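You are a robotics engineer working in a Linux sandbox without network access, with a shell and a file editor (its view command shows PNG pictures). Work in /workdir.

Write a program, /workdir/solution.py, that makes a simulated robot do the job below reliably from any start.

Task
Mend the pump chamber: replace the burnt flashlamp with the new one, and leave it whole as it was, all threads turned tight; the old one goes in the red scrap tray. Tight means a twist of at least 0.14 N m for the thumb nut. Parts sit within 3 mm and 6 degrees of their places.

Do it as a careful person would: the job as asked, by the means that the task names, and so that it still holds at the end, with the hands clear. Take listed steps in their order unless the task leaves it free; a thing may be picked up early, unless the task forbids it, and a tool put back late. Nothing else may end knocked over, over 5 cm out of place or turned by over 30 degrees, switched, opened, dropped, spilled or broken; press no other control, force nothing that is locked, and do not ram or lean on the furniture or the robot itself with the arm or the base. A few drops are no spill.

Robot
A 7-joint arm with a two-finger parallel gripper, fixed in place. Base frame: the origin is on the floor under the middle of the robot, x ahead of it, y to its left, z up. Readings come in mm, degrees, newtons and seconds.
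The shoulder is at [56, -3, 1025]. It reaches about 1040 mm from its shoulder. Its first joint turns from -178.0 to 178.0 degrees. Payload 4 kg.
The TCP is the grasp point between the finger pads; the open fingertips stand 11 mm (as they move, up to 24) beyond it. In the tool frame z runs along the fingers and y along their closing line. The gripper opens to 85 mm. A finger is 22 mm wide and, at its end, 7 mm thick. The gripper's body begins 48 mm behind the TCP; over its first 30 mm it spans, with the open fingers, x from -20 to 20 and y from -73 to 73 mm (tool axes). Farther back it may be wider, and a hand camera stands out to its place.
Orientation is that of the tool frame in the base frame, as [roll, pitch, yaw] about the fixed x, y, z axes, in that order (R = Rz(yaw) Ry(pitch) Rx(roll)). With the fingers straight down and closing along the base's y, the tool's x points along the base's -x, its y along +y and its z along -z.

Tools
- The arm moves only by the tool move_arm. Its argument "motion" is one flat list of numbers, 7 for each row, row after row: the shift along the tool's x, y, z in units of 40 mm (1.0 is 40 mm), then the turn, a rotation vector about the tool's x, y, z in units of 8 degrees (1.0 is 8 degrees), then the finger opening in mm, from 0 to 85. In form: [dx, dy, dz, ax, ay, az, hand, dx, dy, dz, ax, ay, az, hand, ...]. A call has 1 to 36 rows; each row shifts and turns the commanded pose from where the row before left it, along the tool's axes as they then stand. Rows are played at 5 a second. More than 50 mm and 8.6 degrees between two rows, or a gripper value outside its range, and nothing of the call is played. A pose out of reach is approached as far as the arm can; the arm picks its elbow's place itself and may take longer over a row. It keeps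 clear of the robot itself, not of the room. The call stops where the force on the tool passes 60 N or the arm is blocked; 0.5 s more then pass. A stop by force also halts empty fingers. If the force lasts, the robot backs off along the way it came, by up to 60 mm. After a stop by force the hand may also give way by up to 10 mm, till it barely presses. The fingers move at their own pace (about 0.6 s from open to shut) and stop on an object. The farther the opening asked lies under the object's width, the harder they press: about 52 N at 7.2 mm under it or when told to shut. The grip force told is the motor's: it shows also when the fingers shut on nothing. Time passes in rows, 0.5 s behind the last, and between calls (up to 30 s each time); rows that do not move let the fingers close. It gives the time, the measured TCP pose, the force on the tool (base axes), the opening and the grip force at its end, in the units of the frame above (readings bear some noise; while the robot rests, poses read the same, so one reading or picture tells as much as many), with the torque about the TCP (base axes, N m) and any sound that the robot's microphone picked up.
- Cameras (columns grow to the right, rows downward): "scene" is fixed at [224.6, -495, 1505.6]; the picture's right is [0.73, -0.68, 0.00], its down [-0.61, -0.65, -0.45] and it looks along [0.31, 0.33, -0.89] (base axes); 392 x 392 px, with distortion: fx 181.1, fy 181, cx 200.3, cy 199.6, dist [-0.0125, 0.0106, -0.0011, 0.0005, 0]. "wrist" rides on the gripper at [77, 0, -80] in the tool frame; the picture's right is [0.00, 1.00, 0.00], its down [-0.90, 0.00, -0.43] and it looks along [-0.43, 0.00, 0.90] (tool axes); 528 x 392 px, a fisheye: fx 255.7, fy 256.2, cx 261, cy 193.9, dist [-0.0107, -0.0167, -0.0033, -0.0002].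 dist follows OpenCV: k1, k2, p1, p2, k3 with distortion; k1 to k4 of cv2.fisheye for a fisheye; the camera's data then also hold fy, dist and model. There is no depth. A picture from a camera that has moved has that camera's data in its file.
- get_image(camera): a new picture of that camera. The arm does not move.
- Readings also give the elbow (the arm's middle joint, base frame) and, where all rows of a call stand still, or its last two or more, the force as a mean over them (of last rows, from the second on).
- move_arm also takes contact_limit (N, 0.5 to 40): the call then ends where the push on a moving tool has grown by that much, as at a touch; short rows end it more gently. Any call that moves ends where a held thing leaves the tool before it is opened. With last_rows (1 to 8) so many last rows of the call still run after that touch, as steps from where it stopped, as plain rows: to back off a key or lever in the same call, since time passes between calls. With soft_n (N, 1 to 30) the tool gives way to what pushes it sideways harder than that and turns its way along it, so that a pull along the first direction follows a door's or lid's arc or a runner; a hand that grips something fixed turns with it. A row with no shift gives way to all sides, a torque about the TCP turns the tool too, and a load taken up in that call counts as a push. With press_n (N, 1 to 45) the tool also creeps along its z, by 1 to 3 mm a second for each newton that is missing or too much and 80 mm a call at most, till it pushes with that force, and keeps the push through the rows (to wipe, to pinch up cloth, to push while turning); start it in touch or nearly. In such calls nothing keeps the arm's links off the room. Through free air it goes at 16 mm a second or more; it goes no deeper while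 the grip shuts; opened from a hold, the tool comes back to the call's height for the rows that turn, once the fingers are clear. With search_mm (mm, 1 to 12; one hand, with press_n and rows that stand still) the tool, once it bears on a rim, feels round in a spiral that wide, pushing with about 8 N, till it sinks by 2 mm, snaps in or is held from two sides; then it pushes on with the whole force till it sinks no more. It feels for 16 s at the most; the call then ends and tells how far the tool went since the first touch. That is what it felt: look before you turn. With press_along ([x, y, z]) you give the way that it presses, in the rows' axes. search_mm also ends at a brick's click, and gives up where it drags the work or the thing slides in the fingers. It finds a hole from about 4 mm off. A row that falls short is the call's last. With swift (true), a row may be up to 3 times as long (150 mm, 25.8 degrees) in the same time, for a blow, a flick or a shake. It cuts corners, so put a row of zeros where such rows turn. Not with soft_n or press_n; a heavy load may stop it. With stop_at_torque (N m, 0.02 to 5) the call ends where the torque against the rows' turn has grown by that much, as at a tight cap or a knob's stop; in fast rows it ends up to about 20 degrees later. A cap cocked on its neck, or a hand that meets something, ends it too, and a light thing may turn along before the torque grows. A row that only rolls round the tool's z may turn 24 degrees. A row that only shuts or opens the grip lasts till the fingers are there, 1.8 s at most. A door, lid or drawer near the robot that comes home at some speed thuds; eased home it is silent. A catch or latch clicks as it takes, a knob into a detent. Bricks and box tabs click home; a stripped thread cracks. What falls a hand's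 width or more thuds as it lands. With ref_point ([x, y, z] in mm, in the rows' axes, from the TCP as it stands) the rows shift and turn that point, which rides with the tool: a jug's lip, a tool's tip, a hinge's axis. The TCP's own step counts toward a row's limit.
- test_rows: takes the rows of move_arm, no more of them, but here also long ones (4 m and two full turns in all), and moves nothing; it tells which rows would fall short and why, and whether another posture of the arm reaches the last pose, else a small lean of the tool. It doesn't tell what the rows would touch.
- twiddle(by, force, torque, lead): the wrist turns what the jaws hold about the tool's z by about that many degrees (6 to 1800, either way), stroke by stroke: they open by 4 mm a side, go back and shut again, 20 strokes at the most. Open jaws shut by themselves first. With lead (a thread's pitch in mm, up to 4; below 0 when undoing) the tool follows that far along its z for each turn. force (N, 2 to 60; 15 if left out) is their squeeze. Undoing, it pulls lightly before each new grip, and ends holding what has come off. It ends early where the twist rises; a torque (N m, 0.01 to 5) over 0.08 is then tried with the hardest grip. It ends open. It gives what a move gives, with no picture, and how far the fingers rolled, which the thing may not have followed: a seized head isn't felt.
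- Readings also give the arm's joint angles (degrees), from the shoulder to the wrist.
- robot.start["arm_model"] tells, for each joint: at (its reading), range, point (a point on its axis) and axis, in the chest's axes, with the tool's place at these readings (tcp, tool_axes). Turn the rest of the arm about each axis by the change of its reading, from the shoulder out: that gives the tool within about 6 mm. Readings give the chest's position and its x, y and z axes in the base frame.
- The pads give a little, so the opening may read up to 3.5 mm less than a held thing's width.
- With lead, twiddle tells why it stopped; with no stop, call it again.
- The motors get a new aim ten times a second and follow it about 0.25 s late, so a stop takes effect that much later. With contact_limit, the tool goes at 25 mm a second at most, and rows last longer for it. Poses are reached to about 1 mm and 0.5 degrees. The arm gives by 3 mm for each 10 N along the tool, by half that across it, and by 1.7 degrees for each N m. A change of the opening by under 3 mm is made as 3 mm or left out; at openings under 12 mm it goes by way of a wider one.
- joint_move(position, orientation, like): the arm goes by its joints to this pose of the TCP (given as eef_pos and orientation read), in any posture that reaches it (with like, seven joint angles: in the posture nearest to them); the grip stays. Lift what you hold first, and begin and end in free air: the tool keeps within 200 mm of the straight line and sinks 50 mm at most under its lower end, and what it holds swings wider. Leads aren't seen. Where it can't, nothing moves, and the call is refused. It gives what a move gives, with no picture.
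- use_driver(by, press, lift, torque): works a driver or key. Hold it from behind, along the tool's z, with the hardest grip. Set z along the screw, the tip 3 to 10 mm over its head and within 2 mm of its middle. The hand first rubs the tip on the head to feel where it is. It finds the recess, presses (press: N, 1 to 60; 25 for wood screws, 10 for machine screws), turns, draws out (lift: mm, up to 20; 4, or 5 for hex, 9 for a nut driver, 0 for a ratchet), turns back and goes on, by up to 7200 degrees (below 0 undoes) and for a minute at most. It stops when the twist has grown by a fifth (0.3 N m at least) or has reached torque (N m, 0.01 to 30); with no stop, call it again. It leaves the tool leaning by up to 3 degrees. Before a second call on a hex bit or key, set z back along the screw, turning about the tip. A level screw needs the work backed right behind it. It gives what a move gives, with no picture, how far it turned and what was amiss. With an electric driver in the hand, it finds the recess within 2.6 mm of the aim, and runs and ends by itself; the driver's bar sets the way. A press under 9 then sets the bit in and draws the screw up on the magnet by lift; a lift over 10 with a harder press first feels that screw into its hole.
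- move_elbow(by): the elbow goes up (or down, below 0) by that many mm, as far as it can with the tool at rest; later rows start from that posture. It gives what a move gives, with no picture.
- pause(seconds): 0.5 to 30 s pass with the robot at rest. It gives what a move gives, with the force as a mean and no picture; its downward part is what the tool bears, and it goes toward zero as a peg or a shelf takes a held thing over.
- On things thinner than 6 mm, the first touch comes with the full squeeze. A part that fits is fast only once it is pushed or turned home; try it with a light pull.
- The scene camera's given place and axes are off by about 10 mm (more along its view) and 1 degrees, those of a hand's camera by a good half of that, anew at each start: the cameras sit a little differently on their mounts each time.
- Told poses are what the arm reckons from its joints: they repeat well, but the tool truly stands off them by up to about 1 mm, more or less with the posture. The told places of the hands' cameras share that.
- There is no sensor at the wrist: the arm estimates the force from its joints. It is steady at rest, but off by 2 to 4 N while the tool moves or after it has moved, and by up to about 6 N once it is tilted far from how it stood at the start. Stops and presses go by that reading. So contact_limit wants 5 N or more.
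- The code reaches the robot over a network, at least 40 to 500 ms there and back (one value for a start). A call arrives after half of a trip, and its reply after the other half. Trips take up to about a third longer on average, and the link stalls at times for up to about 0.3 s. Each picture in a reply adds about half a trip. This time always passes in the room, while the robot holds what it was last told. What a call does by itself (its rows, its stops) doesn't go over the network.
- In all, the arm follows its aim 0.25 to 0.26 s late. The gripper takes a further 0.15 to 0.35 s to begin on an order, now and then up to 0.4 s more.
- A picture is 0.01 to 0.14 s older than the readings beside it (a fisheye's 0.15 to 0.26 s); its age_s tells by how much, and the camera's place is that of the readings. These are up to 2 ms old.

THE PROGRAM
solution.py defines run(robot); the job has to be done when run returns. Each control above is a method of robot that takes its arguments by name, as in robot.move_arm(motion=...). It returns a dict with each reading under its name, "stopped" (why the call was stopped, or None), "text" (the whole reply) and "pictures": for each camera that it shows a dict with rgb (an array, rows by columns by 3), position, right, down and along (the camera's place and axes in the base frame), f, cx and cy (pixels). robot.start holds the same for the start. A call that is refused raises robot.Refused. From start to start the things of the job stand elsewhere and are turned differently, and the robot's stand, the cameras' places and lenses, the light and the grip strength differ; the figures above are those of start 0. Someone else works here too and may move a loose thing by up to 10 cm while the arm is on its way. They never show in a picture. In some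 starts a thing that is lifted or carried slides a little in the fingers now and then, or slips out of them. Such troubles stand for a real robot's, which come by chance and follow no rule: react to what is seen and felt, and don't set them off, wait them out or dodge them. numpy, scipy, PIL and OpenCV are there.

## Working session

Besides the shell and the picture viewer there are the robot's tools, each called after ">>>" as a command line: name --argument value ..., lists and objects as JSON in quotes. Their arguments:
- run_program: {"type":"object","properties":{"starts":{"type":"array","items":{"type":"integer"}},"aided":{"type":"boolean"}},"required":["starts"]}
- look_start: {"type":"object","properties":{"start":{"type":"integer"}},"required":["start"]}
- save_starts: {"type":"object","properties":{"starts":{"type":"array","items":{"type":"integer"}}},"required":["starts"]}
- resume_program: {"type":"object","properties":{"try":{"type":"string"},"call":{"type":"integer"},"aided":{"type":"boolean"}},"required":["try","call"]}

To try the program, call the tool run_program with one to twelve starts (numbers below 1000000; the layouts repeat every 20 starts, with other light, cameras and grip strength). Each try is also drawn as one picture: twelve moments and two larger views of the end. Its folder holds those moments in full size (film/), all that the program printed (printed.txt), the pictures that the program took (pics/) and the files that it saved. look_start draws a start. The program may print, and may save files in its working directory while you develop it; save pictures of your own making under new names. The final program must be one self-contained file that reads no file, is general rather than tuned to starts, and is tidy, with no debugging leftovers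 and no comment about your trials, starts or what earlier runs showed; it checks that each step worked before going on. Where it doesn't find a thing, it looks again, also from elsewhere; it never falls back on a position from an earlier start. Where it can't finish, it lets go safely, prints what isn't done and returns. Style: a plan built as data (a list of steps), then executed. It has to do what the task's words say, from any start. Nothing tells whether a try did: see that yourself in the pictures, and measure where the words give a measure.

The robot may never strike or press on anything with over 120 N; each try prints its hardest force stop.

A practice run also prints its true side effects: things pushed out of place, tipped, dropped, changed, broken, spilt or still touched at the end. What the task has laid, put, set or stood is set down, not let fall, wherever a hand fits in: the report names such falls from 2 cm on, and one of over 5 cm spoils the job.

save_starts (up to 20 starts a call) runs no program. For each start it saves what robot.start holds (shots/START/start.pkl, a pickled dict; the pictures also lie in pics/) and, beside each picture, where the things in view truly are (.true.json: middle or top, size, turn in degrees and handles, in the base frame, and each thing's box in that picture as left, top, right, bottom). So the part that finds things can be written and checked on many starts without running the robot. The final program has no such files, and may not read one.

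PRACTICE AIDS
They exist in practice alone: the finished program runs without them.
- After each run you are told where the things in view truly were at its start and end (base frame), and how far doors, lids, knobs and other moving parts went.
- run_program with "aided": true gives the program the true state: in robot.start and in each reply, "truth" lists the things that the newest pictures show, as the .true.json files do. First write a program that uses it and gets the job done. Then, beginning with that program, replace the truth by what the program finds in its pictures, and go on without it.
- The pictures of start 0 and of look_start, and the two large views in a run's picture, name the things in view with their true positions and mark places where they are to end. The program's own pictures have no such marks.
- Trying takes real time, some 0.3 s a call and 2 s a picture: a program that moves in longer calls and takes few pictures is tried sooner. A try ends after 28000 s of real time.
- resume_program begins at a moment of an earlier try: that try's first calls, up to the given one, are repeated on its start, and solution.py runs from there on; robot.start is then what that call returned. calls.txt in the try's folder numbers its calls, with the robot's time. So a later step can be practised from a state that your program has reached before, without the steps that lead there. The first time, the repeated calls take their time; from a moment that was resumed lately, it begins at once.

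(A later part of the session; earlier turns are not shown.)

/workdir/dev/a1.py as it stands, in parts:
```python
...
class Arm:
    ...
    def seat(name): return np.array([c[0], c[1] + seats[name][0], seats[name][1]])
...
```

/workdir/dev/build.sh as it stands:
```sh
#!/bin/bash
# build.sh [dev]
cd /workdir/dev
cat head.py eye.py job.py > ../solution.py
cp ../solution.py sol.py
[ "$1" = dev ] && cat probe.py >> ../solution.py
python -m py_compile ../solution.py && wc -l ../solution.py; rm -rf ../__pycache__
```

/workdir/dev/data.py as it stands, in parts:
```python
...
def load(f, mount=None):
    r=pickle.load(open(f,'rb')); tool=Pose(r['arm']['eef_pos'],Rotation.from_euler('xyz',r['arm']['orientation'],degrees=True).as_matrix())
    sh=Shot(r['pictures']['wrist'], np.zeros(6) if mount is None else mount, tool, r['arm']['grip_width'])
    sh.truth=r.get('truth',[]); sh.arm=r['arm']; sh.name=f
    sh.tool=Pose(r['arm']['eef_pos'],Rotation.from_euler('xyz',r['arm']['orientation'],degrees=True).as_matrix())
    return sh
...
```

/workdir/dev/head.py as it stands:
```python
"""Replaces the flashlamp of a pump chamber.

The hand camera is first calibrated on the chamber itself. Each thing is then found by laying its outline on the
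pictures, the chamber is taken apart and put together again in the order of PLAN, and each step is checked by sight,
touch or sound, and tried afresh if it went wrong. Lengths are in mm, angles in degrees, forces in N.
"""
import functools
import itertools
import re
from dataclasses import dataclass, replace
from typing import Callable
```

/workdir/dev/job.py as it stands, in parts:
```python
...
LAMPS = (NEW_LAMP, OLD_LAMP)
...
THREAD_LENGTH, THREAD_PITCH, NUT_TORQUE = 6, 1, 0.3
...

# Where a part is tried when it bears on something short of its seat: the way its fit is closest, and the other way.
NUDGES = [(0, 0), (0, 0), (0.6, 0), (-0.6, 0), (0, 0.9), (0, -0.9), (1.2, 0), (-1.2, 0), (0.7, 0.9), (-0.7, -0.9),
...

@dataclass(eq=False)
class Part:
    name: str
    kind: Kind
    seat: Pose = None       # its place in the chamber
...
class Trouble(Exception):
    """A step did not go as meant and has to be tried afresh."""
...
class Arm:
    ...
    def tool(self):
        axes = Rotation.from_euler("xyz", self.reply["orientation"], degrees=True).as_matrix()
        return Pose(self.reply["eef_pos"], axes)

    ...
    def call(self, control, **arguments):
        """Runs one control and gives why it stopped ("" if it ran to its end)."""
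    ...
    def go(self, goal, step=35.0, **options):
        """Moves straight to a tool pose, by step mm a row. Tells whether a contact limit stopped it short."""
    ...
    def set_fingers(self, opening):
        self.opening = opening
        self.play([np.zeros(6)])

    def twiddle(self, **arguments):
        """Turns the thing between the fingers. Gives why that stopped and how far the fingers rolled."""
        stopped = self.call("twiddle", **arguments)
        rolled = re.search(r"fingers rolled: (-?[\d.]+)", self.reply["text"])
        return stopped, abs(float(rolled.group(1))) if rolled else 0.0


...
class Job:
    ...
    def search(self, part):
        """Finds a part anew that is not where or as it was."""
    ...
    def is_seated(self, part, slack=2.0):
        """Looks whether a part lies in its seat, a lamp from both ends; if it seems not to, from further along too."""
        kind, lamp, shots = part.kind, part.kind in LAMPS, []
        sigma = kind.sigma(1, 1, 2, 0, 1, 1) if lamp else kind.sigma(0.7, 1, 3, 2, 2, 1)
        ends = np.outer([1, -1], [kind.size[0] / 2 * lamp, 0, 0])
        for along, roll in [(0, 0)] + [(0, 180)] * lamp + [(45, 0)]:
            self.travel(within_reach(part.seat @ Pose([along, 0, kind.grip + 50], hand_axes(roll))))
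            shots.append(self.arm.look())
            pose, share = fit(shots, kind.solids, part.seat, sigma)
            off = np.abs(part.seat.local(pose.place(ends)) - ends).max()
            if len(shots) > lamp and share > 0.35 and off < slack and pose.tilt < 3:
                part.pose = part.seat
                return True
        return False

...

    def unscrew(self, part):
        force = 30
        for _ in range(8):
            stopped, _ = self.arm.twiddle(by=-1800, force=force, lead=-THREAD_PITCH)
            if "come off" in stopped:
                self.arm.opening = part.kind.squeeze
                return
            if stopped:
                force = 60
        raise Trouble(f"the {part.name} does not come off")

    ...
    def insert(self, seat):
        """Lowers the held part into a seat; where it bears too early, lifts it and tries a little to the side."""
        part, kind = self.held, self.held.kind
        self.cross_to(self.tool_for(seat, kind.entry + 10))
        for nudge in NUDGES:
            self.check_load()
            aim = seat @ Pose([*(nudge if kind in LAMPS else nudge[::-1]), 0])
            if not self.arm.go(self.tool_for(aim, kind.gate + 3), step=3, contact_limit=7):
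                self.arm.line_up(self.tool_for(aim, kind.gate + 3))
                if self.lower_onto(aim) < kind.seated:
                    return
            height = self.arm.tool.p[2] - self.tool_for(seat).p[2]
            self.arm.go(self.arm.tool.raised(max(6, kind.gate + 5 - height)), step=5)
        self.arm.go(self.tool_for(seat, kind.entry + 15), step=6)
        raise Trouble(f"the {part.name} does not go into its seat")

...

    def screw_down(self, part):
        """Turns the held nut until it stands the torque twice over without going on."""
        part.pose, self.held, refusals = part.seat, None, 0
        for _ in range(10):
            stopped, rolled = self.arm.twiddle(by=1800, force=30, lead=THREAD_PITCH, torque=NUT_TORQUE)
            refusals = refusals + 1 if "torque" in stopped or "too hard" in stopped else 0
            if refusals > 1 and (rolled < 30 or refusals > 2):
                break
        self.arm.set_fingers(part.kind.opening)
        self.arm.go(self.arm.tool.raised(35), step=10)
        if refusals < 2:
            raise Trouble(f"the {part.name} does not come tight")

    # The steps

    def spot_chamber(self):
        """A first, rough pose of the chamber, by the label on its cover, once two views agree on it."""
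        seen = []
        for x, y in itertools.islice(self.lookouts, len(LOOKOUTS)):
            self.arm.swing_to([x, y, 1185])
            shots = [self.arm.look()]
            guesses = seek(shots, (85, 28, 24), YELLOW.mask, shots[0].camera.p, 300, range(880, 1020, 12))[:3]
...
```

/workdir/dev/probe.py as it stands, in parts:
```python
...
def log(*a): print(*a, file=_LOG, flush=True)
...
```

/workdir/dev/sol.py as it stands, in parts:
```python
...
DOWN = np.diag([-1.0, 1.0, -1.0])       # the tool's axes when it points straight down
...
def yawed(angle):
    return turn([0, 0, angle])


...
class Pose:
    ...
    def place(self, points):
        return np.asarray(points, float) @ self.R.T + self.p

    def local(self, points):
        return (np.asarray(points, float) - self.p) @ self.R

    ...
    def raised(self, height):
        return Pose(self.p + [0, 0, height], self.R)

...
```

```bash
cd /workdir/dev; python - <<'EOF'
import pickle,glob
for f in sorted(glob.glob('/workdir/runs/021_start139/*.pkl'))[60:]:
    if 'nut' in f or 'check_load' in f:
        a=pickle.load(open(f,'rb'))['arm']; print(f.split('/')[-1][:22],f[-16:-4],[round(v) for v in a['joint angles']],[round(v) for v in a['eef_pos']],round(a['orientation'][2]),[round(v) for v in a['elbow']])
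st=pickle.load(open(sorted(glob.glob('/workdir/shots/*/start.pkl'))[0],'rb'))
print([ (j['range']) for j in st['arm_model']['joints']] if 'joints' in st['arm_model'] else st['arm_model'])
EOF
grep -h "no room for the strokes" /workdir/runs/*/log.txt | wc -l
```

```text
066_scrap-burntlamp_sc n-check_load [-16, 39, 20, 69, -13, 75, -48] [568, -241, 958] -82 [314, -76, 1352]
073_put_on-newlamp_put t-check_load [15, 29, 17, 78, -9, 75, -88] [560, 40, 999] -91 [259, 46, 1393]
081_put_on-rightclip_p t-check_load [6, 28, 15, 78, -7, 75, -81] [561, -25, 1005] -90 [259, 15, 1395]
082_put_on-rightclip_p t-check_load [6, 28, 15, 79, -8, 73, -82] [561, -25, 993] -91 [262, 16, 1394]
089_put_on-leftclip_pu t-check_load [20, 29, 13, 75, -7, 76, -97] [560, 105, 1007] -90 [258, 64, 1391]
096_put_on-hood_put_on t-check_load [13, 28, 15, 75, -8, 78, -88] [561, 38, 1022] -90 [253, 40, 1397]
103_put_on-cover_put_o t-check_load [14, 27, 15, 71, -7, 83, -89] [561, 40, 1051] -90 [248, 39, 1399]
105_put_on-leftnut_put ch-reach_for [-2, 14, 20, 101, -6, 66, -66] [431, -119, 993] -90 [166, -9, 1432]
106_put_on-leftnut_rea here-confirm [-2, 14, 20, 101, -6, 66, -66] [431, -119, 993] -90 [166, -9, 1432]
107_put_on-leftnut_rea here-confirm [-2, 17, 20, 105, -7, 60, -66] [432, -117, 958] -90 [183, -10, 1427]
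108_put_on-leftnut_fet oach-confirm [-3, 19, 20, 108, -8, 55, -64] [431, -118, 929] -90 [199, -13, 1422]
109_put_on-leftnut_put _for-pick_up [-3, 19, 20, 108, -8, 55, -64] [431, -118, 929] -90 [199, -13, 1422]
110_put_on-leftnut_put t-check_load [23, 30, 14, 69, -7, 82, -100] [560, 140, 1036] -90 [255, 78, 1389]
111_put_on-leftnut_put ch-reach_for [51, 48, 87, 66, -49, 104, -71] [559, 138, 1067] -90 [268, 236, 1305]
112_put_on-leftnut_rea here-confirm [51, 48, 87, 66, -49, 104, -71] [559, 138, 1067] -90 [268, 236, 1305]
113_put_on-leftnut_rea here-confirm [52, 49, 86, 70, -50, 100, -70] [560, 144, 1033] -90 [268, 248, 1295]
114_put_on-leftnut_fet oach-confirm [53, 51, 86, 75, -52, 96, -68] [558, 145, 1003] -90 [268, 260, 1283]
115_put_on-leftnut_put _for-pick_up [23, 31, 14, 72, -7, 78, 160] [566, 138, 1009] 170 [263, 82, 1384]
116_put_on-leftnut_put t-check_load [50, 43, 72, 70, -40, 93, -76] [560, 141, 1034] -90 [254, 214, 1331]
117_put_on-leftnut_put t-check_load [49, 42, 71, 72, -41, 92, -75] [560, 142, 1025] -90 [257, 211, 1332]
118_put_on-leftnut_put t-check_load [49, 42, 71, 72, -41, 92, -75] [560, 141, 1025] -90 [256, 209, 1333]
119_put_on-leftnut_put t-check_load [49, 42, 70, 72, -40, 91, -75] [560, 142, 1025] -90 [253, 210, 1335]
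120_put_on-leftnut_put on-is_seated [31, 30, 28, 67, -14, 86, -95] [559, 139, 1052] -90 [247, 105, 1387]
121_put_on-rightnut_pu ch-reach_for [7, 22, 32, 92, -12, 70, -63] [487, -118, 993] -90 [223, 13, 1413]
122_put_on-rightnut_re here-confirm [7, 22, 32, 92, -12, 70, -63] [487, -118, 993] -90 [223, 13, 1413]
123_put_on-rightnut_re here-confirm [6, 24, 31, 95, -14, 64, -61] [487, -118, 959] -90 [237, 13, 1407]
124_put_on-rightnut_fe oach-confirm [5, 27, 30, 98, -15, 60, -60] [487, -118, 929] -90 [251, 12, 1400]
125_put_on-rightnut_pu _for-pick_up [5, 26, 30, 98, -15, 60, -60] [487, -118, 929] -90 [251, 12, 1400]
126_put_on-rightnut_pu t-check_load [11, 29, 30, 73, -14, 82, -72] [560, -58, 1036] -90 [263, 32, 1392]
127_put_on-rightnut_pu on-is_seated [23, 33, 55, 72, -26, 88, -62] [560, -59, 1052] -90 [278, 84, 1375]
{'at': [-53.65, 3.26, 0.67, 83.13, -0.03, 93.52, -125.61], 'range': [[-175.0, 175.0], [-126.0, 126.0], [-175.0, 175.0], [2.0, 145.0], [-175.0, 175.0], [-117.0, 117.0], [-175.0, 175.0]], 'point': [[60.0, 0.0, -128.4], [55.7, -3.2, 0.0], [57.6, -16.6, 210.0], [69.9, -22.5, 420.1], [196.4, -187.7, 433.2], [258.2, -273.5, 439.9], [258.5, -273.6, 272.4]], 'axis': [[0.0, 0.0, 1.0], [0.8054, 0.5927, 0.0], [-0.0337, 0.0458, -0.9984], [0.8123, 0.5833, -0.0007], [-0.5822, 0.8106, -0.063], [0.8123, 0.5833, -0.0001], [-0.0008, 0.0013, 1.0]], 'slides': [False, False, False, False, False, False, False], 'tcp': [258.6, -273.8, 130.4], 'tool_axes': [[-1.0, -0.0012, -0.0008], [-0.0012, 1.0, -0.0013], [0.0008, -0.0013, -1.0]]}
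1
```

```bash
cd /workdir/runs; grep -h "\.twiddle " */log.txt | sed -E 's/.*(unscrew|screw_down)\.twiddle.* w [0-9.]+ [0-9.]+ /\1 /; s/\[.*//; s/[0-9.]+ N m/X/' | sort | uniq -c | sort -rn; cd ../dev; cat > d7.py <<'EOF'
import glob,re,numpy as np,collections
import matplotlib; 
EOF
python - <<'EOF'
import glob,re,numpy as np,collections
R=collections.defaultdict(list)
for f in sorted(glob.glob('/workdir/runs/0[12]*_start*/log.txt')):
    if f.split('/')[-2][:3] not in('016','017','020','021'): continue
    for l in open(f):
        m=re.match(r'\s+TOUCH put_on-(\w+) h (\S+) off aim \[(.*?)\] off seat \[(\S+) (\S+)\]',l)
        if m: R[m.group(1)].append((float(m.group(2)),float(m.group(4)),float(m.group(5)),f.split('/')[-2]))
for k in ('rightclip','leftclip','hood'):
    v=np.array([r[:3] for r in R[k]]); ok=v[:,0]<4
    print(k,len(v),ok.sum())
    for ax,n in ((1,'x'),(2,'y')):
        print('  ',n,' '.join('%+.1f:%d/%d'%(c,(ok&(abs(v[:,ax]-c)<=.15)).sum(),(abs(v[:,ax]-c)<=.15).sum()) for c in np.arange(-1.2,1.3,.3)))
EOF
```

```text
    254 unscrew  
    186 screw_down the twist at the wrist rose to the torque asked for 
    171 screw_down  
    125 unscrew it has come off its thread and is still held 
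      8 screw_down the jaws are shut, and hold nothing 
      3 unscrew it turns too hard, or the strokes slip, at about X 
      1 screw_down the grip shut on nothing 
      1 screw_down the arm has no room for the strokes 
rightclip 68 34
   x -1.2:0/1 -0.9:1/2 -0.6:3/7 -0.3:9/18 +0.0:14/18 +0.3:6/12 +0.6:1/4 +0.9:0/3 +1.2:0/1
   y -1.2:0/0 -0.9:0/2 -0.6:1/4 -0.3:10/22 +0.0:12/17 +0.3:10/13 +0.6:1/4 +0.9:0/2 +1.2:0/1
leftclip 148 33
   x -1.2:0/8 -0.9:1/7 -0.6:0/7 -0.3:11/29 +0.0:9/31 +0.3:11/29 +0.6:1/11 +0.9:0/8 +1.2:0/7
   y -1.2:0/6 -0.9:0/12 -0.6:0/18 -0.3:8/33 +0.0:15/29 +0.3:9/17 +0.6:1/3 +0.9:0/5 +1.2:0/10
hood 42 32
   x -1.2:0/0 -0.9:0/0 -0.6:2/3 -0.3:8/14 +0.0:12/14 +0.3:6/7 +0.6:2/2 +0.9:2/2 +1.2:0/0
   y -1.2:0/0 -0.9:0/5 -0.6:6/11 -0.3:8/8 +0.0:10/10 +0.3:7/7 +0.6:1/1 +0.9:0/0 +1.2:0/0
```

```bash
cd /workdir; python - <<'EOF'
import glob,re,numpy as np,collections
for k in ('rightclip','leftclip'):
  print(k)
  for f in sorted(glob.glob('/workdir/runs/0[12]*_start*/log.txt')):
    if f.split('/')[-2][:3] not in('016','017','020','021'): continue
    v=[(float(m.group(1)),m.group(2),m.group(3)) for m in re.finditer(r'TOUCH put_on-%s h (\S+) off aim \[.*?\] off seat \[(\S+) (\S+)\]'%k,open(f).read())]
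    if len(v)>2: print('  ',f.split('/')[-2][:3],f.split('/')[-2][9:],len(v),' '.join('%s,%s%s'%(x,y,'*' if h<4 else '') for h,x,y in v[:8]))
EOF
```

```text
rightclip
   016 61 3 -0.2,0.7 -0.3,-0.4 -0.1,0.3*
   016 67 3 -0.2,-0.9 -0.3,-0.5 -0.8,0.5*
   016 74 3 0.3,-0.2 0.1,-0.2 0.3,0.3*
   017 127 16 0.2,0.3 0.0,0.1 -0.5,0.2 -0.0,-0.5 1.1,0.7 -1.0,-0.3 0.8,1.3 -0.6,-0.9
   020 150 3 -0.5,-0.3 -0.3,0.0 -0.3,0.3*
   021 137 6 -0.3,0.1 -0.4,-0.1 -0.4,-0.2 0.2,-0.5 1.0,1.4 -0.3,0.3*
   021 170 3 0.4,-0.2 0.5,-0.1 -0.2,0.3*
leftclip
   016 61 3 0.1,-0.4 0.4,-0.7 -0.2,0.6*
   016 64 3 -0.2,-0.4 0.1,1.0 0.2,0.3*
   016 67 3 0.3,-0.8 -0.3,-0.2 -0.2,0.1*
   017 121 5 -0.4,-0.5 0.7,-0.2 -0.4,-0.1 -0.6,-1.3 0.3,0.2*
   020 170 96 -0.1,-0.4 -0.2,-0.2 0.0,0.2 0.3,-1.3 0.8,-0.2 -0.9,-0.2 -0.1,1.2 -0.1,-1.0
   021 138 4 0.2,0.3 0.2,-0.8 0.3,1.1 0.2,-0.4*
   021 150 3 0.0,-0.5 -0.0,-0.2 -0.1,-0.0*
```

```bash
cd /workdir/dev; python - <<'EOF'
j=open('job.py').read()
def sub(s,a,b):
    assert s.count(a)==1,(s.count(a),a)
    return s.replace(a,b)
a=j.index('# Where a part is tried when it bears'); b=j.index('\n\n@dataclass(eq=False)\nclass Part')
j=j[:a]+'''# A spiral of shifts at which a part is tried when it bears on something short of its seat.
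NUDGES = [yawed(137.5 * k - 47.5) @ [0.4 * np.sqrt(k), 0, 0] for k in (0, *range(20))]
'''+j[b:]
j=sub(j,'aim = seat @ Pose([*(nudge if kind in LAMPS else nudge[::-1]), 0])','aim = seat @ Pose(nudge)')
j=sub(j,'''            off = np.abs(part.seat.local(pose.place(ends)) - ends).max()
            if len(shots) > lamp and share > 0.35 and off < slack and pose.tilt < 3:
''','''            off = part.seat.local(pose.place(ends)) - ends
            in_place = max(off.max(), (off * [-1, -1, -0.5]).max()) < slack
            if len(shots) > lamp and share > 0.35 and in_place and pose.tilt < 3:
''')
j=sub(j,'''    def unscrew(self, part):
        force = 30
        for _ in range(8):
            stopped, _ = self.arm.twiddle(by=-1800, force=force, lead=-THREAD_PITCH)
''','''    def turn_nut(self, part, **arguments):
        """One spell of strokes on a nut on its stud. Gives why they stopped and how far the fingers rolled."""
        stopped = self.arm.call("twiddle", **arguments)
        rolled = re.search(r"fingers rolled: -?([\\d.]+)", self.arm.reply["text"])
        if "nothing" in stopped:
            part.lost = True
            raise Trouble(f"the fingers have lost the {part.name}")
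        if "no room" in stopped:
            self.arm.set_fingers(part.kind.opening)
            self.arm.go(Pose([*part.seat.p[:2], self.arm.tool.p[2]], part.seat.R @ DOWN))
        return stopped, float(rolled.group(1)) if rolled else 0.0

    def unscrew(self, part):
        force = 30
        for _ in range(8):
            stopped, _ = self.turn_nut(part, by=-1800, force=force, lead=-THREAD_PITCH)
''')
a=j.index('\n    def twiddle(self, **arguments):'); b=j.index('\n\n# ----',a)
j=j[:a]+j[b:]
a=j.index('    def screw_down(self, part):'); b=j.index('    # The steps')
j=j[:a]+'''    def screw_down(self, part):
        """Turns the held nut until it has stood the torque twice and goes no further, or else three times."""
        part.pose, self.held, stands = part.seat, None, 0
        for _ in range(10):
            stopped, rolled = self.turn_nut(part, by=1800, force=30, lead=THREAD_PITCH, torque=NUT_TORQUE)
            stands += "torque" in stopped or "too hard" in stopped
            if stands > 2 or stands > 1 and rolled < 30:
                break
        self.arm.set_fingers(part.kind.opening)
        self.arm.go(self.arm.tool.raised(35), step=10)
        if stands < 2:
            part.lost = True
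            raise Trouble(f"the {part.name} does not come tight")

'''+j[b:]
open('job.py','w').write(j)
EOF
./build.sh dev; awk 'length>120{print FILENAME":"FNR}' eye.py job.py; grep -n -B3 -A8 "def set_fingers" job.py; python -c "
from sol import *; print(np.round(NUDGES,1)[:9,:2].tolist())"
```

```text
1725 ../solution.py
315-        rows = [np.r_[self.tool.R.T @ shift / 40, 0, 0, 0] for shift in shifts]
316-        self.play([np.zeros(6)] * 3 + rows + [np.zeros(6)], press_n=force)
317-
318:    def set_fingers(self, opening):
319-        self.opening = opening
320-        self.play([np.zeros(6)])
321-
322-
323-# --------------------------------------------------------------------------------------------- room on the bench
324-
325-
326-class Block:
[[0.0, 0.0], [0.0, 0.0], [0.0, 0.4], [-0.4, -0.4], [0.7, 0.1], [-0.6, 0.5], [0.2, -0.9], [0.5, 0.8], [-1.0, -0.3]]
```

```bash
cd /workdir/runs; for f in 0{14,16,17,20,21}_*/log.txt; do awk -v f=${f%%/*} '/=== STEP/{st=$3} /left the tool/{print f, st, $1, $3,$4,$5}' $f; done | cut -c1-130
```

```text
014_start64 put_on-leftclip put_on.insert.travel.go [512.4 -142.2 1047.4]
014_start72 put_on-cover put_on.insert.travel.go [660.3 90.0 1054.7]
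016_start66 take_off-rightclip fetch.pick_up.go.follow [659.6 -124.4 1005.5]
016_start72 scrap-burntlamp fetch.pick_up.go.follow [660.6 88.5 999.2]
016_start77 take_off-rightclip set_aside.set_down.cross_to.follow [617.2 3.4 1004.0]
016_start79 put_on-rightclip put_on.insert.cross_to.follow [497.9 88.6 991.7]
017_start127 put_on-newlamp put_on.insert.cross_to.follow [524.9 -257.9 964.1]
017_start79 take_off-rightclip set_aside.set_down.cross_to.follow [493.2 -29.8 993.1]
020_start131 take_off-rightnut set_aside.set_down.cross_to.follow [549.5 -136.8 949.4]
020_start131 take_off-cover set_aside.set_down.cross_to.follow [534.4 -8.4 968.7]
020_start150 put_on-hood put_on.insert.cross_to.follow [560.2 -12.2 1023.2]
```

```bash
cd /workdir/dev; ./build.sh; cp job.py job_v5.py; cp eye.py eye_v5.py; cp sol.py sol_v5.py
```

```text
1668 ../solution.py
```

>>> run_program --starts '[200,201,202,203,204,205,206,207,208,209,211,213]'

```text
start 200: the program ran to its end; ended at 1423 s after 393 calls; force stops 0; side effects: none; picture: runs/022_start200/film.png
truly, at the start (base frame, mm): new flashlamp middle [416.0, -298.0, 926.0], turned -89.0 degrees; chamber cover middle [560.0, -10.0, 950.0], turned -90.0 degrees; thumb nut middle [560.0, -109.0, 984.0], turned -90.0 degrees; red scrap tray top [541.0, -300.0, 904.0], turned -69.0 degrees
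truly, at the end (base frame, mm): chamber cover middle [560.0, -10.0, 950.0], turned -90.0 degrees; thumb nut middle [560.0, 89.0, 984.0], turned 76.0 degrees; thumb nut middle [560.0, -109.0, 984.0], turned 66.0 degrees; burnt flashlamp middle [542.0, -299.0, 910.0], turned -69.0 degrees; red scrap tray top [541.0, -300.0, 904.0], turned -69.0 degrees; lamp rest middle [417.0, -298.0, 914.0], turned -89.0 degrees; laser safety glasses middle [722.0, -30.0, 925.0], turned -80.0 degrees; long steel post middle [670.0, -190.0, 952.0], turned -90.0 degrees; scrap tray middle [541.0, -300.0, 911.0], turned -69.0 degrees
truly, parts that move: laser power knob turns from 0 (shut) to 270 (open) degrees: 135 at the start, 135 to 135 on the way, 135 at the end; laser switch turns from 0 (shut) to 90 (open) degrees: 0 at the start, 0 to 0 on the way, 0 at the end; filter wheel turns from 0 (shut) to 270 (open) degrees: 0 at the start, 0 to 0 on the way, 0 at the end; post holder thumbscrew turns from 0 (shut) to 360 (open) degrees: 0 at the start, 0 to 0 on the way, 0 at the end
The flashlamp is replaced, the chamber is whole and the burnt lamp lies in the scrap tray.

start 201: the program ran to its end; ended at 1576 s after 373 calls; force stops 0; side effects: none; picture: runs/022_start201/film.png
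truly, at the start (base frame, mm): new flashlamp middle [469.0, -379.0, 926.0], turned -104.0 degrees; chamber cover middle [610.0, -60.0, 950.0], turned -90.0 degrees; thumb nut middle [610.0, -159.0, 984.0], turned -90.0 degrees; red scrap tray top [608.0, -372.0, 904.0], turned -76.0 degrees
truly, at the end (base frame, mm): chamber cover middle [610.0, -60.0, 950.0], turned -90.0 degrees; thumb nut middle [610.0, 39.0, 984.0], turned 92.0 degrees; thumb nut middle [610.0, -159.0, 984.0], turned 74.0 degrees; burnt flashlamp middle [607.0, -370.0, 910.0], turned -75.0 degrees; red scrap tray top [608.0, -372.0, 904.0], turned -76.0 degrees; laser safety glasses middle [772.0, -80.0, 925.0], turned -80.0 degrees; lamp rest middle [468.0, -378.0, 914.0], turned -104.0 degrees; long steel post middle [720.0, -240.0, 952.0], turned -90.0 degrees
truly, parts that move: laser power knob turns from 0 (shut) to 270 (open) degrees: 135 at the start, 135 to 135 on the way, 135 at the end; laser switch turns from 0 (shut) to 90 (open) degrees: 0 at the start, 0 to 0 on the way, 0 at the end; filter wheel turns from 0 (shut) to 270 (open) degrees: 0 at the start, 0 to 0 on the way, 0 at the end; polariser lever turns from 0 (shut) to 90 (open) degrees: 0 at the start, 0 to 0 on the way, 0 at the end; post holder thumbscrew turns from 0 (shut) to 360 (open) degrees: 0 at the start, 0 to 0 on the way, 0 at the end
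The flashlamp is replaced, the chamber is whole and the burnt lamp lies in the scrap tray.

start 202: the program ran to its end; ended at 1304 s after 382 calls; force stops 0; side effects: none; picture: runs/022_start202/film.png
truly, at the start (base frame, mm): new flashlamp middle [603.0, -370.0, 926.0], turned -115.0 degrees; chamber cover middle [610.0, -110.0, 950.0], turned -90.0 degrees; thumb nut middle [610.0, -11.0, 984.0], turned -90.0 degrees; thumb nut middle [610.0, -209.0, 984.0], turned -90.0 degrees; red scrap tray top [502.0, -106.0, 905.0], turned 73.0 degrees; scrap tray middle [502.0, -106.0, 912.0], turned 73.0 degrees
truly, at the end (base frame, mm): chamber cover middle [611.0, -110.0, 950.0], turned -90.0 degrees; thumb nut middle [610.0, -11.0, 984.0], turned 80.0 degrees; thumb nut middle [610.0, -209.0, 984.0], turned 66.0 degrees; burnt flashlamp middle [503.0, -106.0, 911.0], turned -107.0 degrees; red scrap tray top [502.0, -106.0, 905.0], turned 73.0 degrees; scrap tray middle [502.0, -106.0, 912.0], turned 73.0 degrees; laser safety glasses middle [772.0, -130.0, 925.0], turned -80.0 degrees; lamp rest middle [603.0, -370.0, 914.0], turned -115.0 degrees; long steel post middle [720.0, -290.0, 952.0], turned -90.0 degrees
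truly, parts that move: laser power knob turns from 0 (shut) to 270 (open) degrees: 135 at the start, 135 to 135 on the way, 135 at the end; laser switch turns from 0 (shut) to 90 (open) degrees: 0 at the start, 0 to 0 on the way, 0 at the end; filter wheel turns from 0 (shut) to 270 (open) degrees: 0 at the start, 0 to 0 on the way, 0 at the end; post holder thumbscrew turns from 0 (shut) to 360 (open) degrees: 0 at the start, 0 to 0 on the way, 0 at the end
The flashlamp is replaced, the chamber is whole and the burnt lamp lies in the scrap tray.

start 203: the program ran to its end; ended at 1605 s after 433 calls; force stops 1, the hardest at 60 N; side effects: none; picture: runs/022_start203/film.png
truly, at the start (base frame, mm): new flashlamp middle [341.0, -405.0, 926.0], turned -87.0 degrees; chamber cover middle [510.0, -110.0, 950.0], turned -90.0 degrees; thumb nut middle [510.0, -11.0, 984.0], turned -90.0 degrees; thumb nut middle [510.0, -209.0, 984.0], turned -90.0 degrees; red scrap tray top [501.0, -427.0, 904.0], turned -114.0 degrees; laser safety glasses middle [672.0, -130.0, 925.0], turned -80.0 degrees; long steel post middle [620.0, -290.0, 952.0], turned -90.0 degrees; lamp rest middle [341.0, -405.0, 914.0], turned -87.0 degrees
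truly, at the end (base frame, mm): chamber cover middle [509.0, -111.0, 950.0], turned -90.0 degrees; thumb nut middle [510.0, -11.0, 984.0], turned 79.0 degrees; thumb nut middle [510.0, -209.0, 984.0], turned 57.0 degrees; burnt flashlamp middle [502.0, -426.0, 910.0], turned -114.0 degrees; red scrap tray top [501.0, -427.0, 904.0], turned -114.0 degrees; laser safety glasses middle [672.0, -130.0, 925.0], turned -80.0 degrees; lamp rest middle [341.0, -405.0, 914.0], turned -87.0 degrees; long steel post middle [620.0, -290.0, 952.0], turned -90.0 degrees
truly, parts that move: laser power knob turns from 0 (shut) to 270 (open) degrees: 135 at the start, 135 to 135 on the way, 135 at the end; laser switch turns from 0 (shut) to 90 (open) degrees: 0 at the start, 0 to 0 on the way, 0 at the end; post holder thumbscrew turns from 0 (shut) to 360 (open) degrees: 0 at the start, 0 to 0 on the way, 0 at the end
The flashlamp is replaced, the chamber is whole and the burnt lamp lies in the scrap tray.

start 204: the program ran to its end; ended at 1389 s after 417 calls; force stops 0; side effects: none; picture: runs/022_start204/film.png
truly, at the start (base frame, mm): new flashlamp middle [473.0, -331.0, 926.0], turned -100.0 degrees; chamber cover middle [610.0, -10.0, 950.0], turned -90.0 degrees; thumb nut middle [610.0, 89.0, 984.0], turned -90.0 degrees; thumb nut middle [610.0, -109.0, 984.0], turned -90.0 degrees; red scrap tray top [632.0, -306.0, 904.0], turned -95.0 degrees
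truly, at the end (base frame, mm): chamber cover middle [611.0, -11.0, 950.0], turned -90.0 degrees; thumb nut middle [610.0, 89.0, 984.0], turned 76.0 degrees; thumb nut middle [610.0, -109.0, 984.0], turned 62.0 degrees; burnt flashlamp middle [634.0, -305.0, 910.0], turned -95.0 degrees; red scrap tray top [632.0, -306.0, 904.0], turned -95.0 degrees; laser safety glasses middle [772.0, -30.0, 925.0], turned -80.0 degrees; lamp rest middle [473.0, -331.0, 914.0], turned -100.0 degrees; long steel post middle [720.0, -190.0, 952.0], turned -90.0 degrees
truly, parts that move: laser power knob turns from 0 (shut) to 270 (open) degrees: 135 at the start, 135 to 135 on the way, 135 at the end; laser switch turns from 0 (shut) to 90 (open) degrees: 0 at the start, 0 to 0 on the way, 0 at the end; filter wheel turns from 0 (shut) to 270 (open) degrees: 0 at the start, 0 to 0 on the way, 0 at the end; post holder thumbscrew turns from 0 (shut) to 360 (open) degrees: 0 at the start, 0 to 0 on the way, 0 at the end
The flashlamp is replaced, the chamber is whole and the burnt lamp lies in the scrap tray.

start 205: the program ran to its end; ended at 1390 s after 397 calls; force stops 0; side effects: none; picture: runs/022_start205/film.png
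truly, at the start (base frame, mm): new flashlamp middle [549.0, -338.0, 926.0], turned -92.0 degrees; chamber cover middle [660.0, -60.0, 950.0], turned -90.0 degrees; thumb nut middle [660.0, 39.0, 984.0], turned -90.0 degrees; thumb nut middle [660.0, -159.0, 984.0], turned -90.0 degrees; red scrap tray top [682.0, -372.0, 904.0], turned -76.0 degrees
truly, at the end (base frame, mm): chamber cover middle [660.0, -60.0, 950.0], turned -90.0 degrees; thumb nut middle [660.0, 39.0, 984.0], turned 79.0 degrees; thumb nut middle [660.0, -159.0, 984.0], turned 72.0 degrees; burnt flashlamp middle [685.0, -371.0, 910.0], turned -76.0 degrees; red scrap tray top [682.0, -372.0, 904.0], turned -76.0 degrees; lamp rest middle [549.0, -338.0, 914.0], turned -92.0 degrees; laser safety glasses middle [822.0, -80.0, 925.0], turned -80.0 degrees; long steel post middle [770.0, -240.0, 952.0], turned -90.0 degrees
truly, parts that move: laser power knob turns from 0 (shut) to 270 (open) degrees: 135 at the start, 135 to 135 on the way, 135 at the end; laser switch turns from 0 (shut) to 90 (open) degrees: 0 at the start, 0 to 0 on the way, 0 at the end; filter wheel turns from 0 (shut) to 270 (open) degrees: 0 at the start, 0 to 0 on the way, 0 at the end; post holder thumbscrew turns from 0 (shut) to 360 (open) degrees: 0 at the start, 0 to 0 on the way, 0 at the end; polariser lever turns from 0 (shut) to 90 (open) degrees: 0 at the start, 0 to 0 on the way, 0 at the end
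The flashlamp is replaced, the chamber is whole and the burnt lamp lies in the scrap tray.

start 206: the program ran to its end; ended at 1393 s after 378 calls; force stops 0; side effects: none; picture: runs/022_start206/film.png
truly, at the start (base frame, mm): new flashlamp middle [497.0, -334.0, 926.0], turned -88.0 degrees; chamber cover middle [660.0, -60.0, 950.0], turned -90.0 degrees; thumb nut middle [660.0, -159.0, 984.0], turned -90.0 degrees; red scrap tray top [655.0, -351.0, 904.0], turned -96.0 degrees; lamp rest middle [497.0, -334.0, 914.0], turned -88.0 degrees
truly, at the end (base frame, mm): chamber cover middle [660.0, -60.0, 950.0], turned -90.0 degrees; thumb nut middle [660.0, 39.0, 984.0], turned 79.0 degrees; thumb nut middle [660.0, -159.0, 984.0], turned 68.0 degrees; burnt flashlamp middle [655.0, -350.0, 910.0], turned -96.0 degrees; red scrap tray top [655.0, -351.0, 904.0], turned -96.0 degrees; lamp rest middle [497.0, -334.0, 914.0], turned -88.0 degrees; laser safety glasses middle [822.0, -80.0, 925.0], turned -80.0 degrees; long steel post middle [770.0, -240.0, 952.0], turned -90.0 degrees; scrap tray middle [655.0, -351.0, 911.0], turned -96.0 degrees
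truly, parts that move: laser power knob turns from 0 (shut) to 270 (open) degrees: 135 at the start, 135 to 135 on the way, 135 at the end; laser switch turns from 0 (shut) to 90 (open) degrees: 0 at the start, 0 to 0 on the way, 0 at the end; filter wheel turns from 0 (shut) to 270 (open) degrees: 0 at the start, 0 to 0 on the way, 0 at the end; post holder thumbscrew turns from 0 (shut) to 360 (open) degrees: 0 at the start, 0 to 0 on the way, 0 at the end
The flashlamp is replaced, the chamber is whole and the burnt lamp lies in the scrap tray.

start 207: the program ran to its end; ended at 1458 s after 384 calls; force stops 0; side effects: none; picture: runs/022_start207/film.png
truly, at the start (base frame, mm): new flashlamp middle [473.0, -345.0, 926.0], turned -82.0 degrees; chamber cover middle [610.0, -60.0, 950.0], turned -90.0 degrees; thumb nut middle [610.0, -159.0, 984.0], turned -90.0 degrees; red scrap tray top [646.0, -373.0, 904.0], turned -95.0 degrees; lamp rest middle [473.0, -345.0, 914.0], turned -82.0 degrees; scrap tray middle [646.0, -373.0, 911.0], turned -95.0 degrees; long steel post middle [720.0, -240.0, 952.0], turned -90.0 degrees
truly, at the end (base frame, mm): chamber cover middle [610.0, -60.0, 950.0], turned -90.0 degrees; thumb nut middle [610.0, 39.0, 984.0], turned -103.0 degrees; thumb nut middle [610.0, -159.0, 984.0], turned 67.0 degrees; burnt flashlamp middle [647.0, -372.0, 910.0], turned -95.0 degrees; red scrap tray top [646.0, -373.0, 904.0], turned -95.0 degrees; lamp rest middle [472.0, -345.0, 914.0], turned -82.0 degrees; laser safety glasses middle [772.0, -80.0, 925.0], turned -80.0 degrees; long steel post middle [720.0, -240.0, 952.0], turned -90.0 degrees
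truly, parts that move: laser power knob turns from 0 (shut) to 270 (open) degrees: 135 at the start, 135 to 135 on the way, 135 at the end; laser switch turns from 0 (shut) to 90 (open) degrees: 0 at the start, 0 to 0 on the way, 0 at the end; filter wheel turns from 0 (shut) to 270 (open) degrees: 0 at the start, 0 to 0 on the way, 0 at the end; post holder thumbscrew turns from 0 (shut) to 360 (open) degrees: 0 at the start, 0 to 0 on the way, 0 at the end; polariser lever turns from 0 (shut) to 90 (open) degrees: 0 at the start, 0 to 0 on the way, 0 at the end
The flashlamp is replaced, the chamber is whole and the burnt lamp lies in the scrap tray.

start 208: the program ran to its end; ended at 1305 s after 388 calls; force stops 0; side effects: none; picture: runs/022_start208/film.png
truly, at the start (base frame, mm): new flashlamp middle [403.0, -289.0, 926.0], turned -95.0 degrees; chamber cover middle [510.0, -10.0, 950.0], turned -90.0 degrees; thumb nut middle [510.0, 89.0, 984.0], turned -90.0 degrees; thumb nut middle [510.0, -109.0, 984.0], turned -90.0 degrees; red scrap tray top [531.0, -298.0, 904.0], turned -96.0 degrees; lamp rest middle [403.0, -289.0, 914.0], turned -95.0 degrees; long steel post middle [620.0, -190.0, 952.0], turned -90.0 degrees; scrap tray middle [531.0, -298.0, 911.0], turned -96.0 degrees; laser safety glasses middle [672.0, -30.0, 925.0], turned -80.0 degrees; short steel post middle [690.0, -230.0, 940.0], turned -90.0 degrees
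truly, at the end (base frame, mm): chamber cover middle [511.0, -10.0, 950.0], turned -90.0 degrees; thumb nut middle [510.0, 89.0, 984.0], turned 78.0 degrees; thumb nut middle [510.0, -109.0, 984.0], turned 72.0 degrees; burnt flashlamp middle [532.0, -299.0, 910.0], turned -95.0 degrees; red scrap tray top [531.0, -298.0, 904.0], turned -96.0 degrees; lamp rest middle [403.0, -289.0, 914.0], turned -95.0 degrees; laser safety glasses middle [672.0, -30.0, 925.0], turned -80.0 degrees; long steel post middle [620.0, -190.0, 952.0], turned -90.0 degrees; scrap tray middle [531.0, -298.0, 911.0], turned -96.0 degrees
truly, parts that move: laser power knob turns from 0 (shut) to 270 (open) degrees: 135 at the start, 135 to 135 on the way, 135 at the end; laser switch turns from 0 (shut) to 90 (open) degrees: 0 at the start, 0 to 0 on the way, 0 at the end; post holder thumbscrew turns from 0 (shut) to 360 (open) degrees: 0 at the start, 0 to 0 on the way, 0 at the end
The flashlamp is replaced, the chamber is whole and the burnt lamp lies in the scrap tray.

start 209: the program ran to its end; ended at 1327 s after 386 calls; force stops 0; side effects: none; picture: runs/022_start209/film.png
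truly, at the start (base frame, mm): new flashlamp middle [513.0, -391.0, 926.0], turned -102.0 degrees; chamber cover middle [660.0, -110.0, 950.0], turned -90.0 degrees; thumb nut middle [660.0, -11.0, 984.0], turned -90.0 degrees; thumb nut middle [660.0, -209.0, 984.0], turned -90.0 degrees; red scrap tray top [687.0, -373.0, 904.0], turned -99.0 degrees; lamp rest middle [513.0, -391.0, 914.0], turned -102.0 degrees
truly, at the end (base frame, mm): chamber cover middle [660.0, -111.0, 950.0], turned -90.0 degrees; thumb nut middle [660.0, -11.0, 984.0], turned 68.0 degrees; thumb nut middle [660.0, -209.0, 984.0], turned 70.0 degrees; burnt flashlamp middle [689.0, -375.0, 910.0], turned -99.0 degrees; red scrap tray top [687.0, -373.0, 904.0], turned -99.0 degrees; lamp rest middle [513.0, -391.0, 914.0], turned -102.0 degrees; laser safety glasses middle [822.0, -130.0, 925.0], turned -80.0 degrees; long steel post middle [770.0, -290.0, 952.0], turned -90.0 degrees; scrap tray middle [687.0, -373.0, 911.0], turned -99.0 degrees
truly, parts that move: laser power knob turns from 0 (shut) to 270 (open) degrees: 135 at the start, 135 to 135 on the way, 135 at the end; laser switch turns from 0 (shut) to 90 (open) degrees: 0 at the start, 0 to 0 on the way, 0 at the end; filter wheel turns from 0 (shut) to 270 (open) degrees: 0 at the start, 0 to 0 on the way, 0 at the end; post holder thumbscrew turns from 0 (shut) to 360 (open) degrees: 0 at the start, 0 to 0 on the way, 0 at the end
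The flashlamp is replaced, the chamber is whole and the burnt lamp lies in the scrap tray.

start 211: the program ran to its end; ended at 1447 s after 371 calls; force stops 0; side effects: none; picture: runs/022_start211/film.png
truly, at the start (base frame, mm): new flashlamp middle [536.0, -306.0, 926.0], turned -107.0 degrees; chamber cover middle [660.0, -10.0, 950.0], turned -90.0 degrees; thumb nut middle [660.0, 89.0, 984.0], turned -90.0 degrees; thumb nut middle [660.0, -109.0, 984.0], turned -90.0 degrees; red scrap tray top [685.0, -301.0, 904.0], turned -87.0 degrees; lamp rest middle [536.0, -306.0, 914.0], turned -107.0 degrees
truly, at the end (base frame, mm): chamber cover middle [660.0, -10.0, 950.0], turned -90.0 degrees; thumb nut middle [660.0, 89.0, 984.0], turned 68.0 degrees; thumb nut middle [660.0, -109.0, 984.0], turned 67.0 degrees; burnt flashlamp middle [686.0, -301.0, 910.0], turned -87.0 degrees; red scrap tray top [685.0, -301.0, 904.0], turned -87.0 degrees; lamp rest middle [536.0, -306.0, 914.0], turned -107.0 degrees; laser safety glasses middle [822.0, -30.0, 925.0], turned -80.0 degrees; long steel post middle [770.0, -190.0, 952.0], turned -90.0 degrees; scrap tray middle [685.0, -301.0, 911.0], turned -87.0 degrees
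truly, parts that move: laser power knob turns from 0 (shut) to 270 (open) degrees: 135 at the start, 135 to 135 on the way, 135 at the end; laser switch turns from 0 (shut) to 90 (open) degrees: 0 at the start, 0 to 0 on the way, 0 at the end; post holder thumbscrew turns from 0 (shut) to 360 (open) degrees: 0 at the start, 0 to 0 on the way, 0 at the end
The flashlamp is replaced, the chamber is whole and the burnt lamp lies in the scrap tray.

start 213: the program ran to its end; ended at 1300 s after 393 calls; force stops 0; side effects: none; picture: runs/022_start213/film.png
truly, at the start (base frame, mm): new flashlamp middle [419.0, -366.0, 926.0], turned -95.0 degrees; chamber cover middle [560.0, -110.0, 950.0], turned -90.0 degrees; thumb nut middle [560.0, -11.0, 984.0], turned -90.0 degrees; thumb nut middle [560.0, -209.0, 984.0], turned -90.0 degrees; red scrap tray top [588.0, -405.0, 904.0], turned -91.0 degrees; lamp rest middle [419.0, -366.0, 914.0], turned -95.0 degrees
truly, at the end (base frame, mm): chamber cover middle [561.0, -110.0, 950.0], turned -90.0 degrees; thumb nut middle [560.0, -11.0, 984.0], turned 82.0 degrees; thumb nut middle [560.0, -209.0, 984.0], turned 69.0 degrees; burnt flashlamp middle [590.0, -405.0, 910.0], turned -91.0 degrees; red scrap tray top [588.0, -405.0, 904.0], turned -91.0 degrees; lamp rest middle [418.0, -366.0, 914.0], turned -95.0 degrees; laser safety glasses middle [722.0, -130.0, 925.0], turned -80.0 degrees; long steel post middle [670.0, -290.0, 952.0], turned -90.0 degrees
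truly, parts that move: laser power knob turns from 0 (shut) to 270 (open) degrees: 135 at the start, 135 to 135 on the way, 135 at the end; laser switch turns from 0 (shut) to 90 (open) degrees: 0 at the start, 0 to 0 on the way, 0 at the end; filter wheel turns from 0 (shut) to 270 (open) degrees: 0 at the start, 0 to 0 on the way, 0 at the end; post holder thumbscrew turns from 0 (shut) to 360 (open) degrees: 0 at the start, 0 to 0 on the way, 0 at the end
The flashlamp is replaced, the chamber is whole and the burnt lamp lies in the scrap tray.
```

```bash
cd /workdir/runs; python - <<'EOF'
import glob,re,numpy as np
out=[]
for f in sorted(glob.glob('/workdir/runs/0[12]*_start*/log.txt')):
    if f.split('/')[-2][:3] not in('016','017','020','021'): continue
    t=open(f).read()
    for st in t.split('=== STEP ')[1:]:
        if not re.match(r'put_on-\w+nut',st) or 'TROUBLE' in st: continue
        pre,_,post=st.partition('TOUCH')
        a=re.findall(r"truth \('thumb nut', \(([\d.-]+), ([\d.-]+), (10[\d.]+)\), ([\d.-]+)",pre)
        if not a: continue
        a=[float(v) for v in a[-1]]
        b=[[float(v) for v in m] for m in re.findall(r"truth \('thumb nut', \(([\d.-]+), ([\d.-]+), (98[\d.]+)\), ([\d.-]+)",post)]
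        b=[m for m in b if abs(m[1]-a[1])<9]
        if b: out.append((round((b[0][3]-a[3]+180)%360-180),int(a[3]),int(b[0][3]),f.split('/')[-2][9:]+st[7]))
out.sort(); print(len(out)); print([o[0] for o in out]); print(out[-6:],out[:3])
EOF
ls 022_start203; grep -n -i "force" 022_start203/calls.txt | head -3; head -3 022_start203/calls.txt | cut -c1-200
```

```text
59
[-37, -31, -26, -25, -24, -24, -24, -22, -22, -22, -22, -22, -21, -21, -20, -20, -20, -20, -19, -19, -19, -19, -19, -18, -18, -18, -18, -17, -17, -17, -16, -14, -14, -13, -13, -13, -13, -13, -12, -12, -12, -12, -11, -11, -11, -11, -11, -11, -11, -11, -11, -11, -10, -10, -9, -9, -9, -9, -9]
[(-10, 103, 93, '71l'), (-9, 90, 81, '77l'), (-9, 91, 82, '121l'), (-9, 91, 82, '131l'), (-9, 98, 89, '138l'), (-9, 103, 94, '72l')] [(-37, 91, 54, '123r'), (-31, 88, 57, '130r'), (-26, 89, 63, '126r')]
calls.txt
film
film.png
pics
printed.txt
solution.py
1 9.4 s joint_move
2 10.0 s get_image
3 14.0 s joint_move
```

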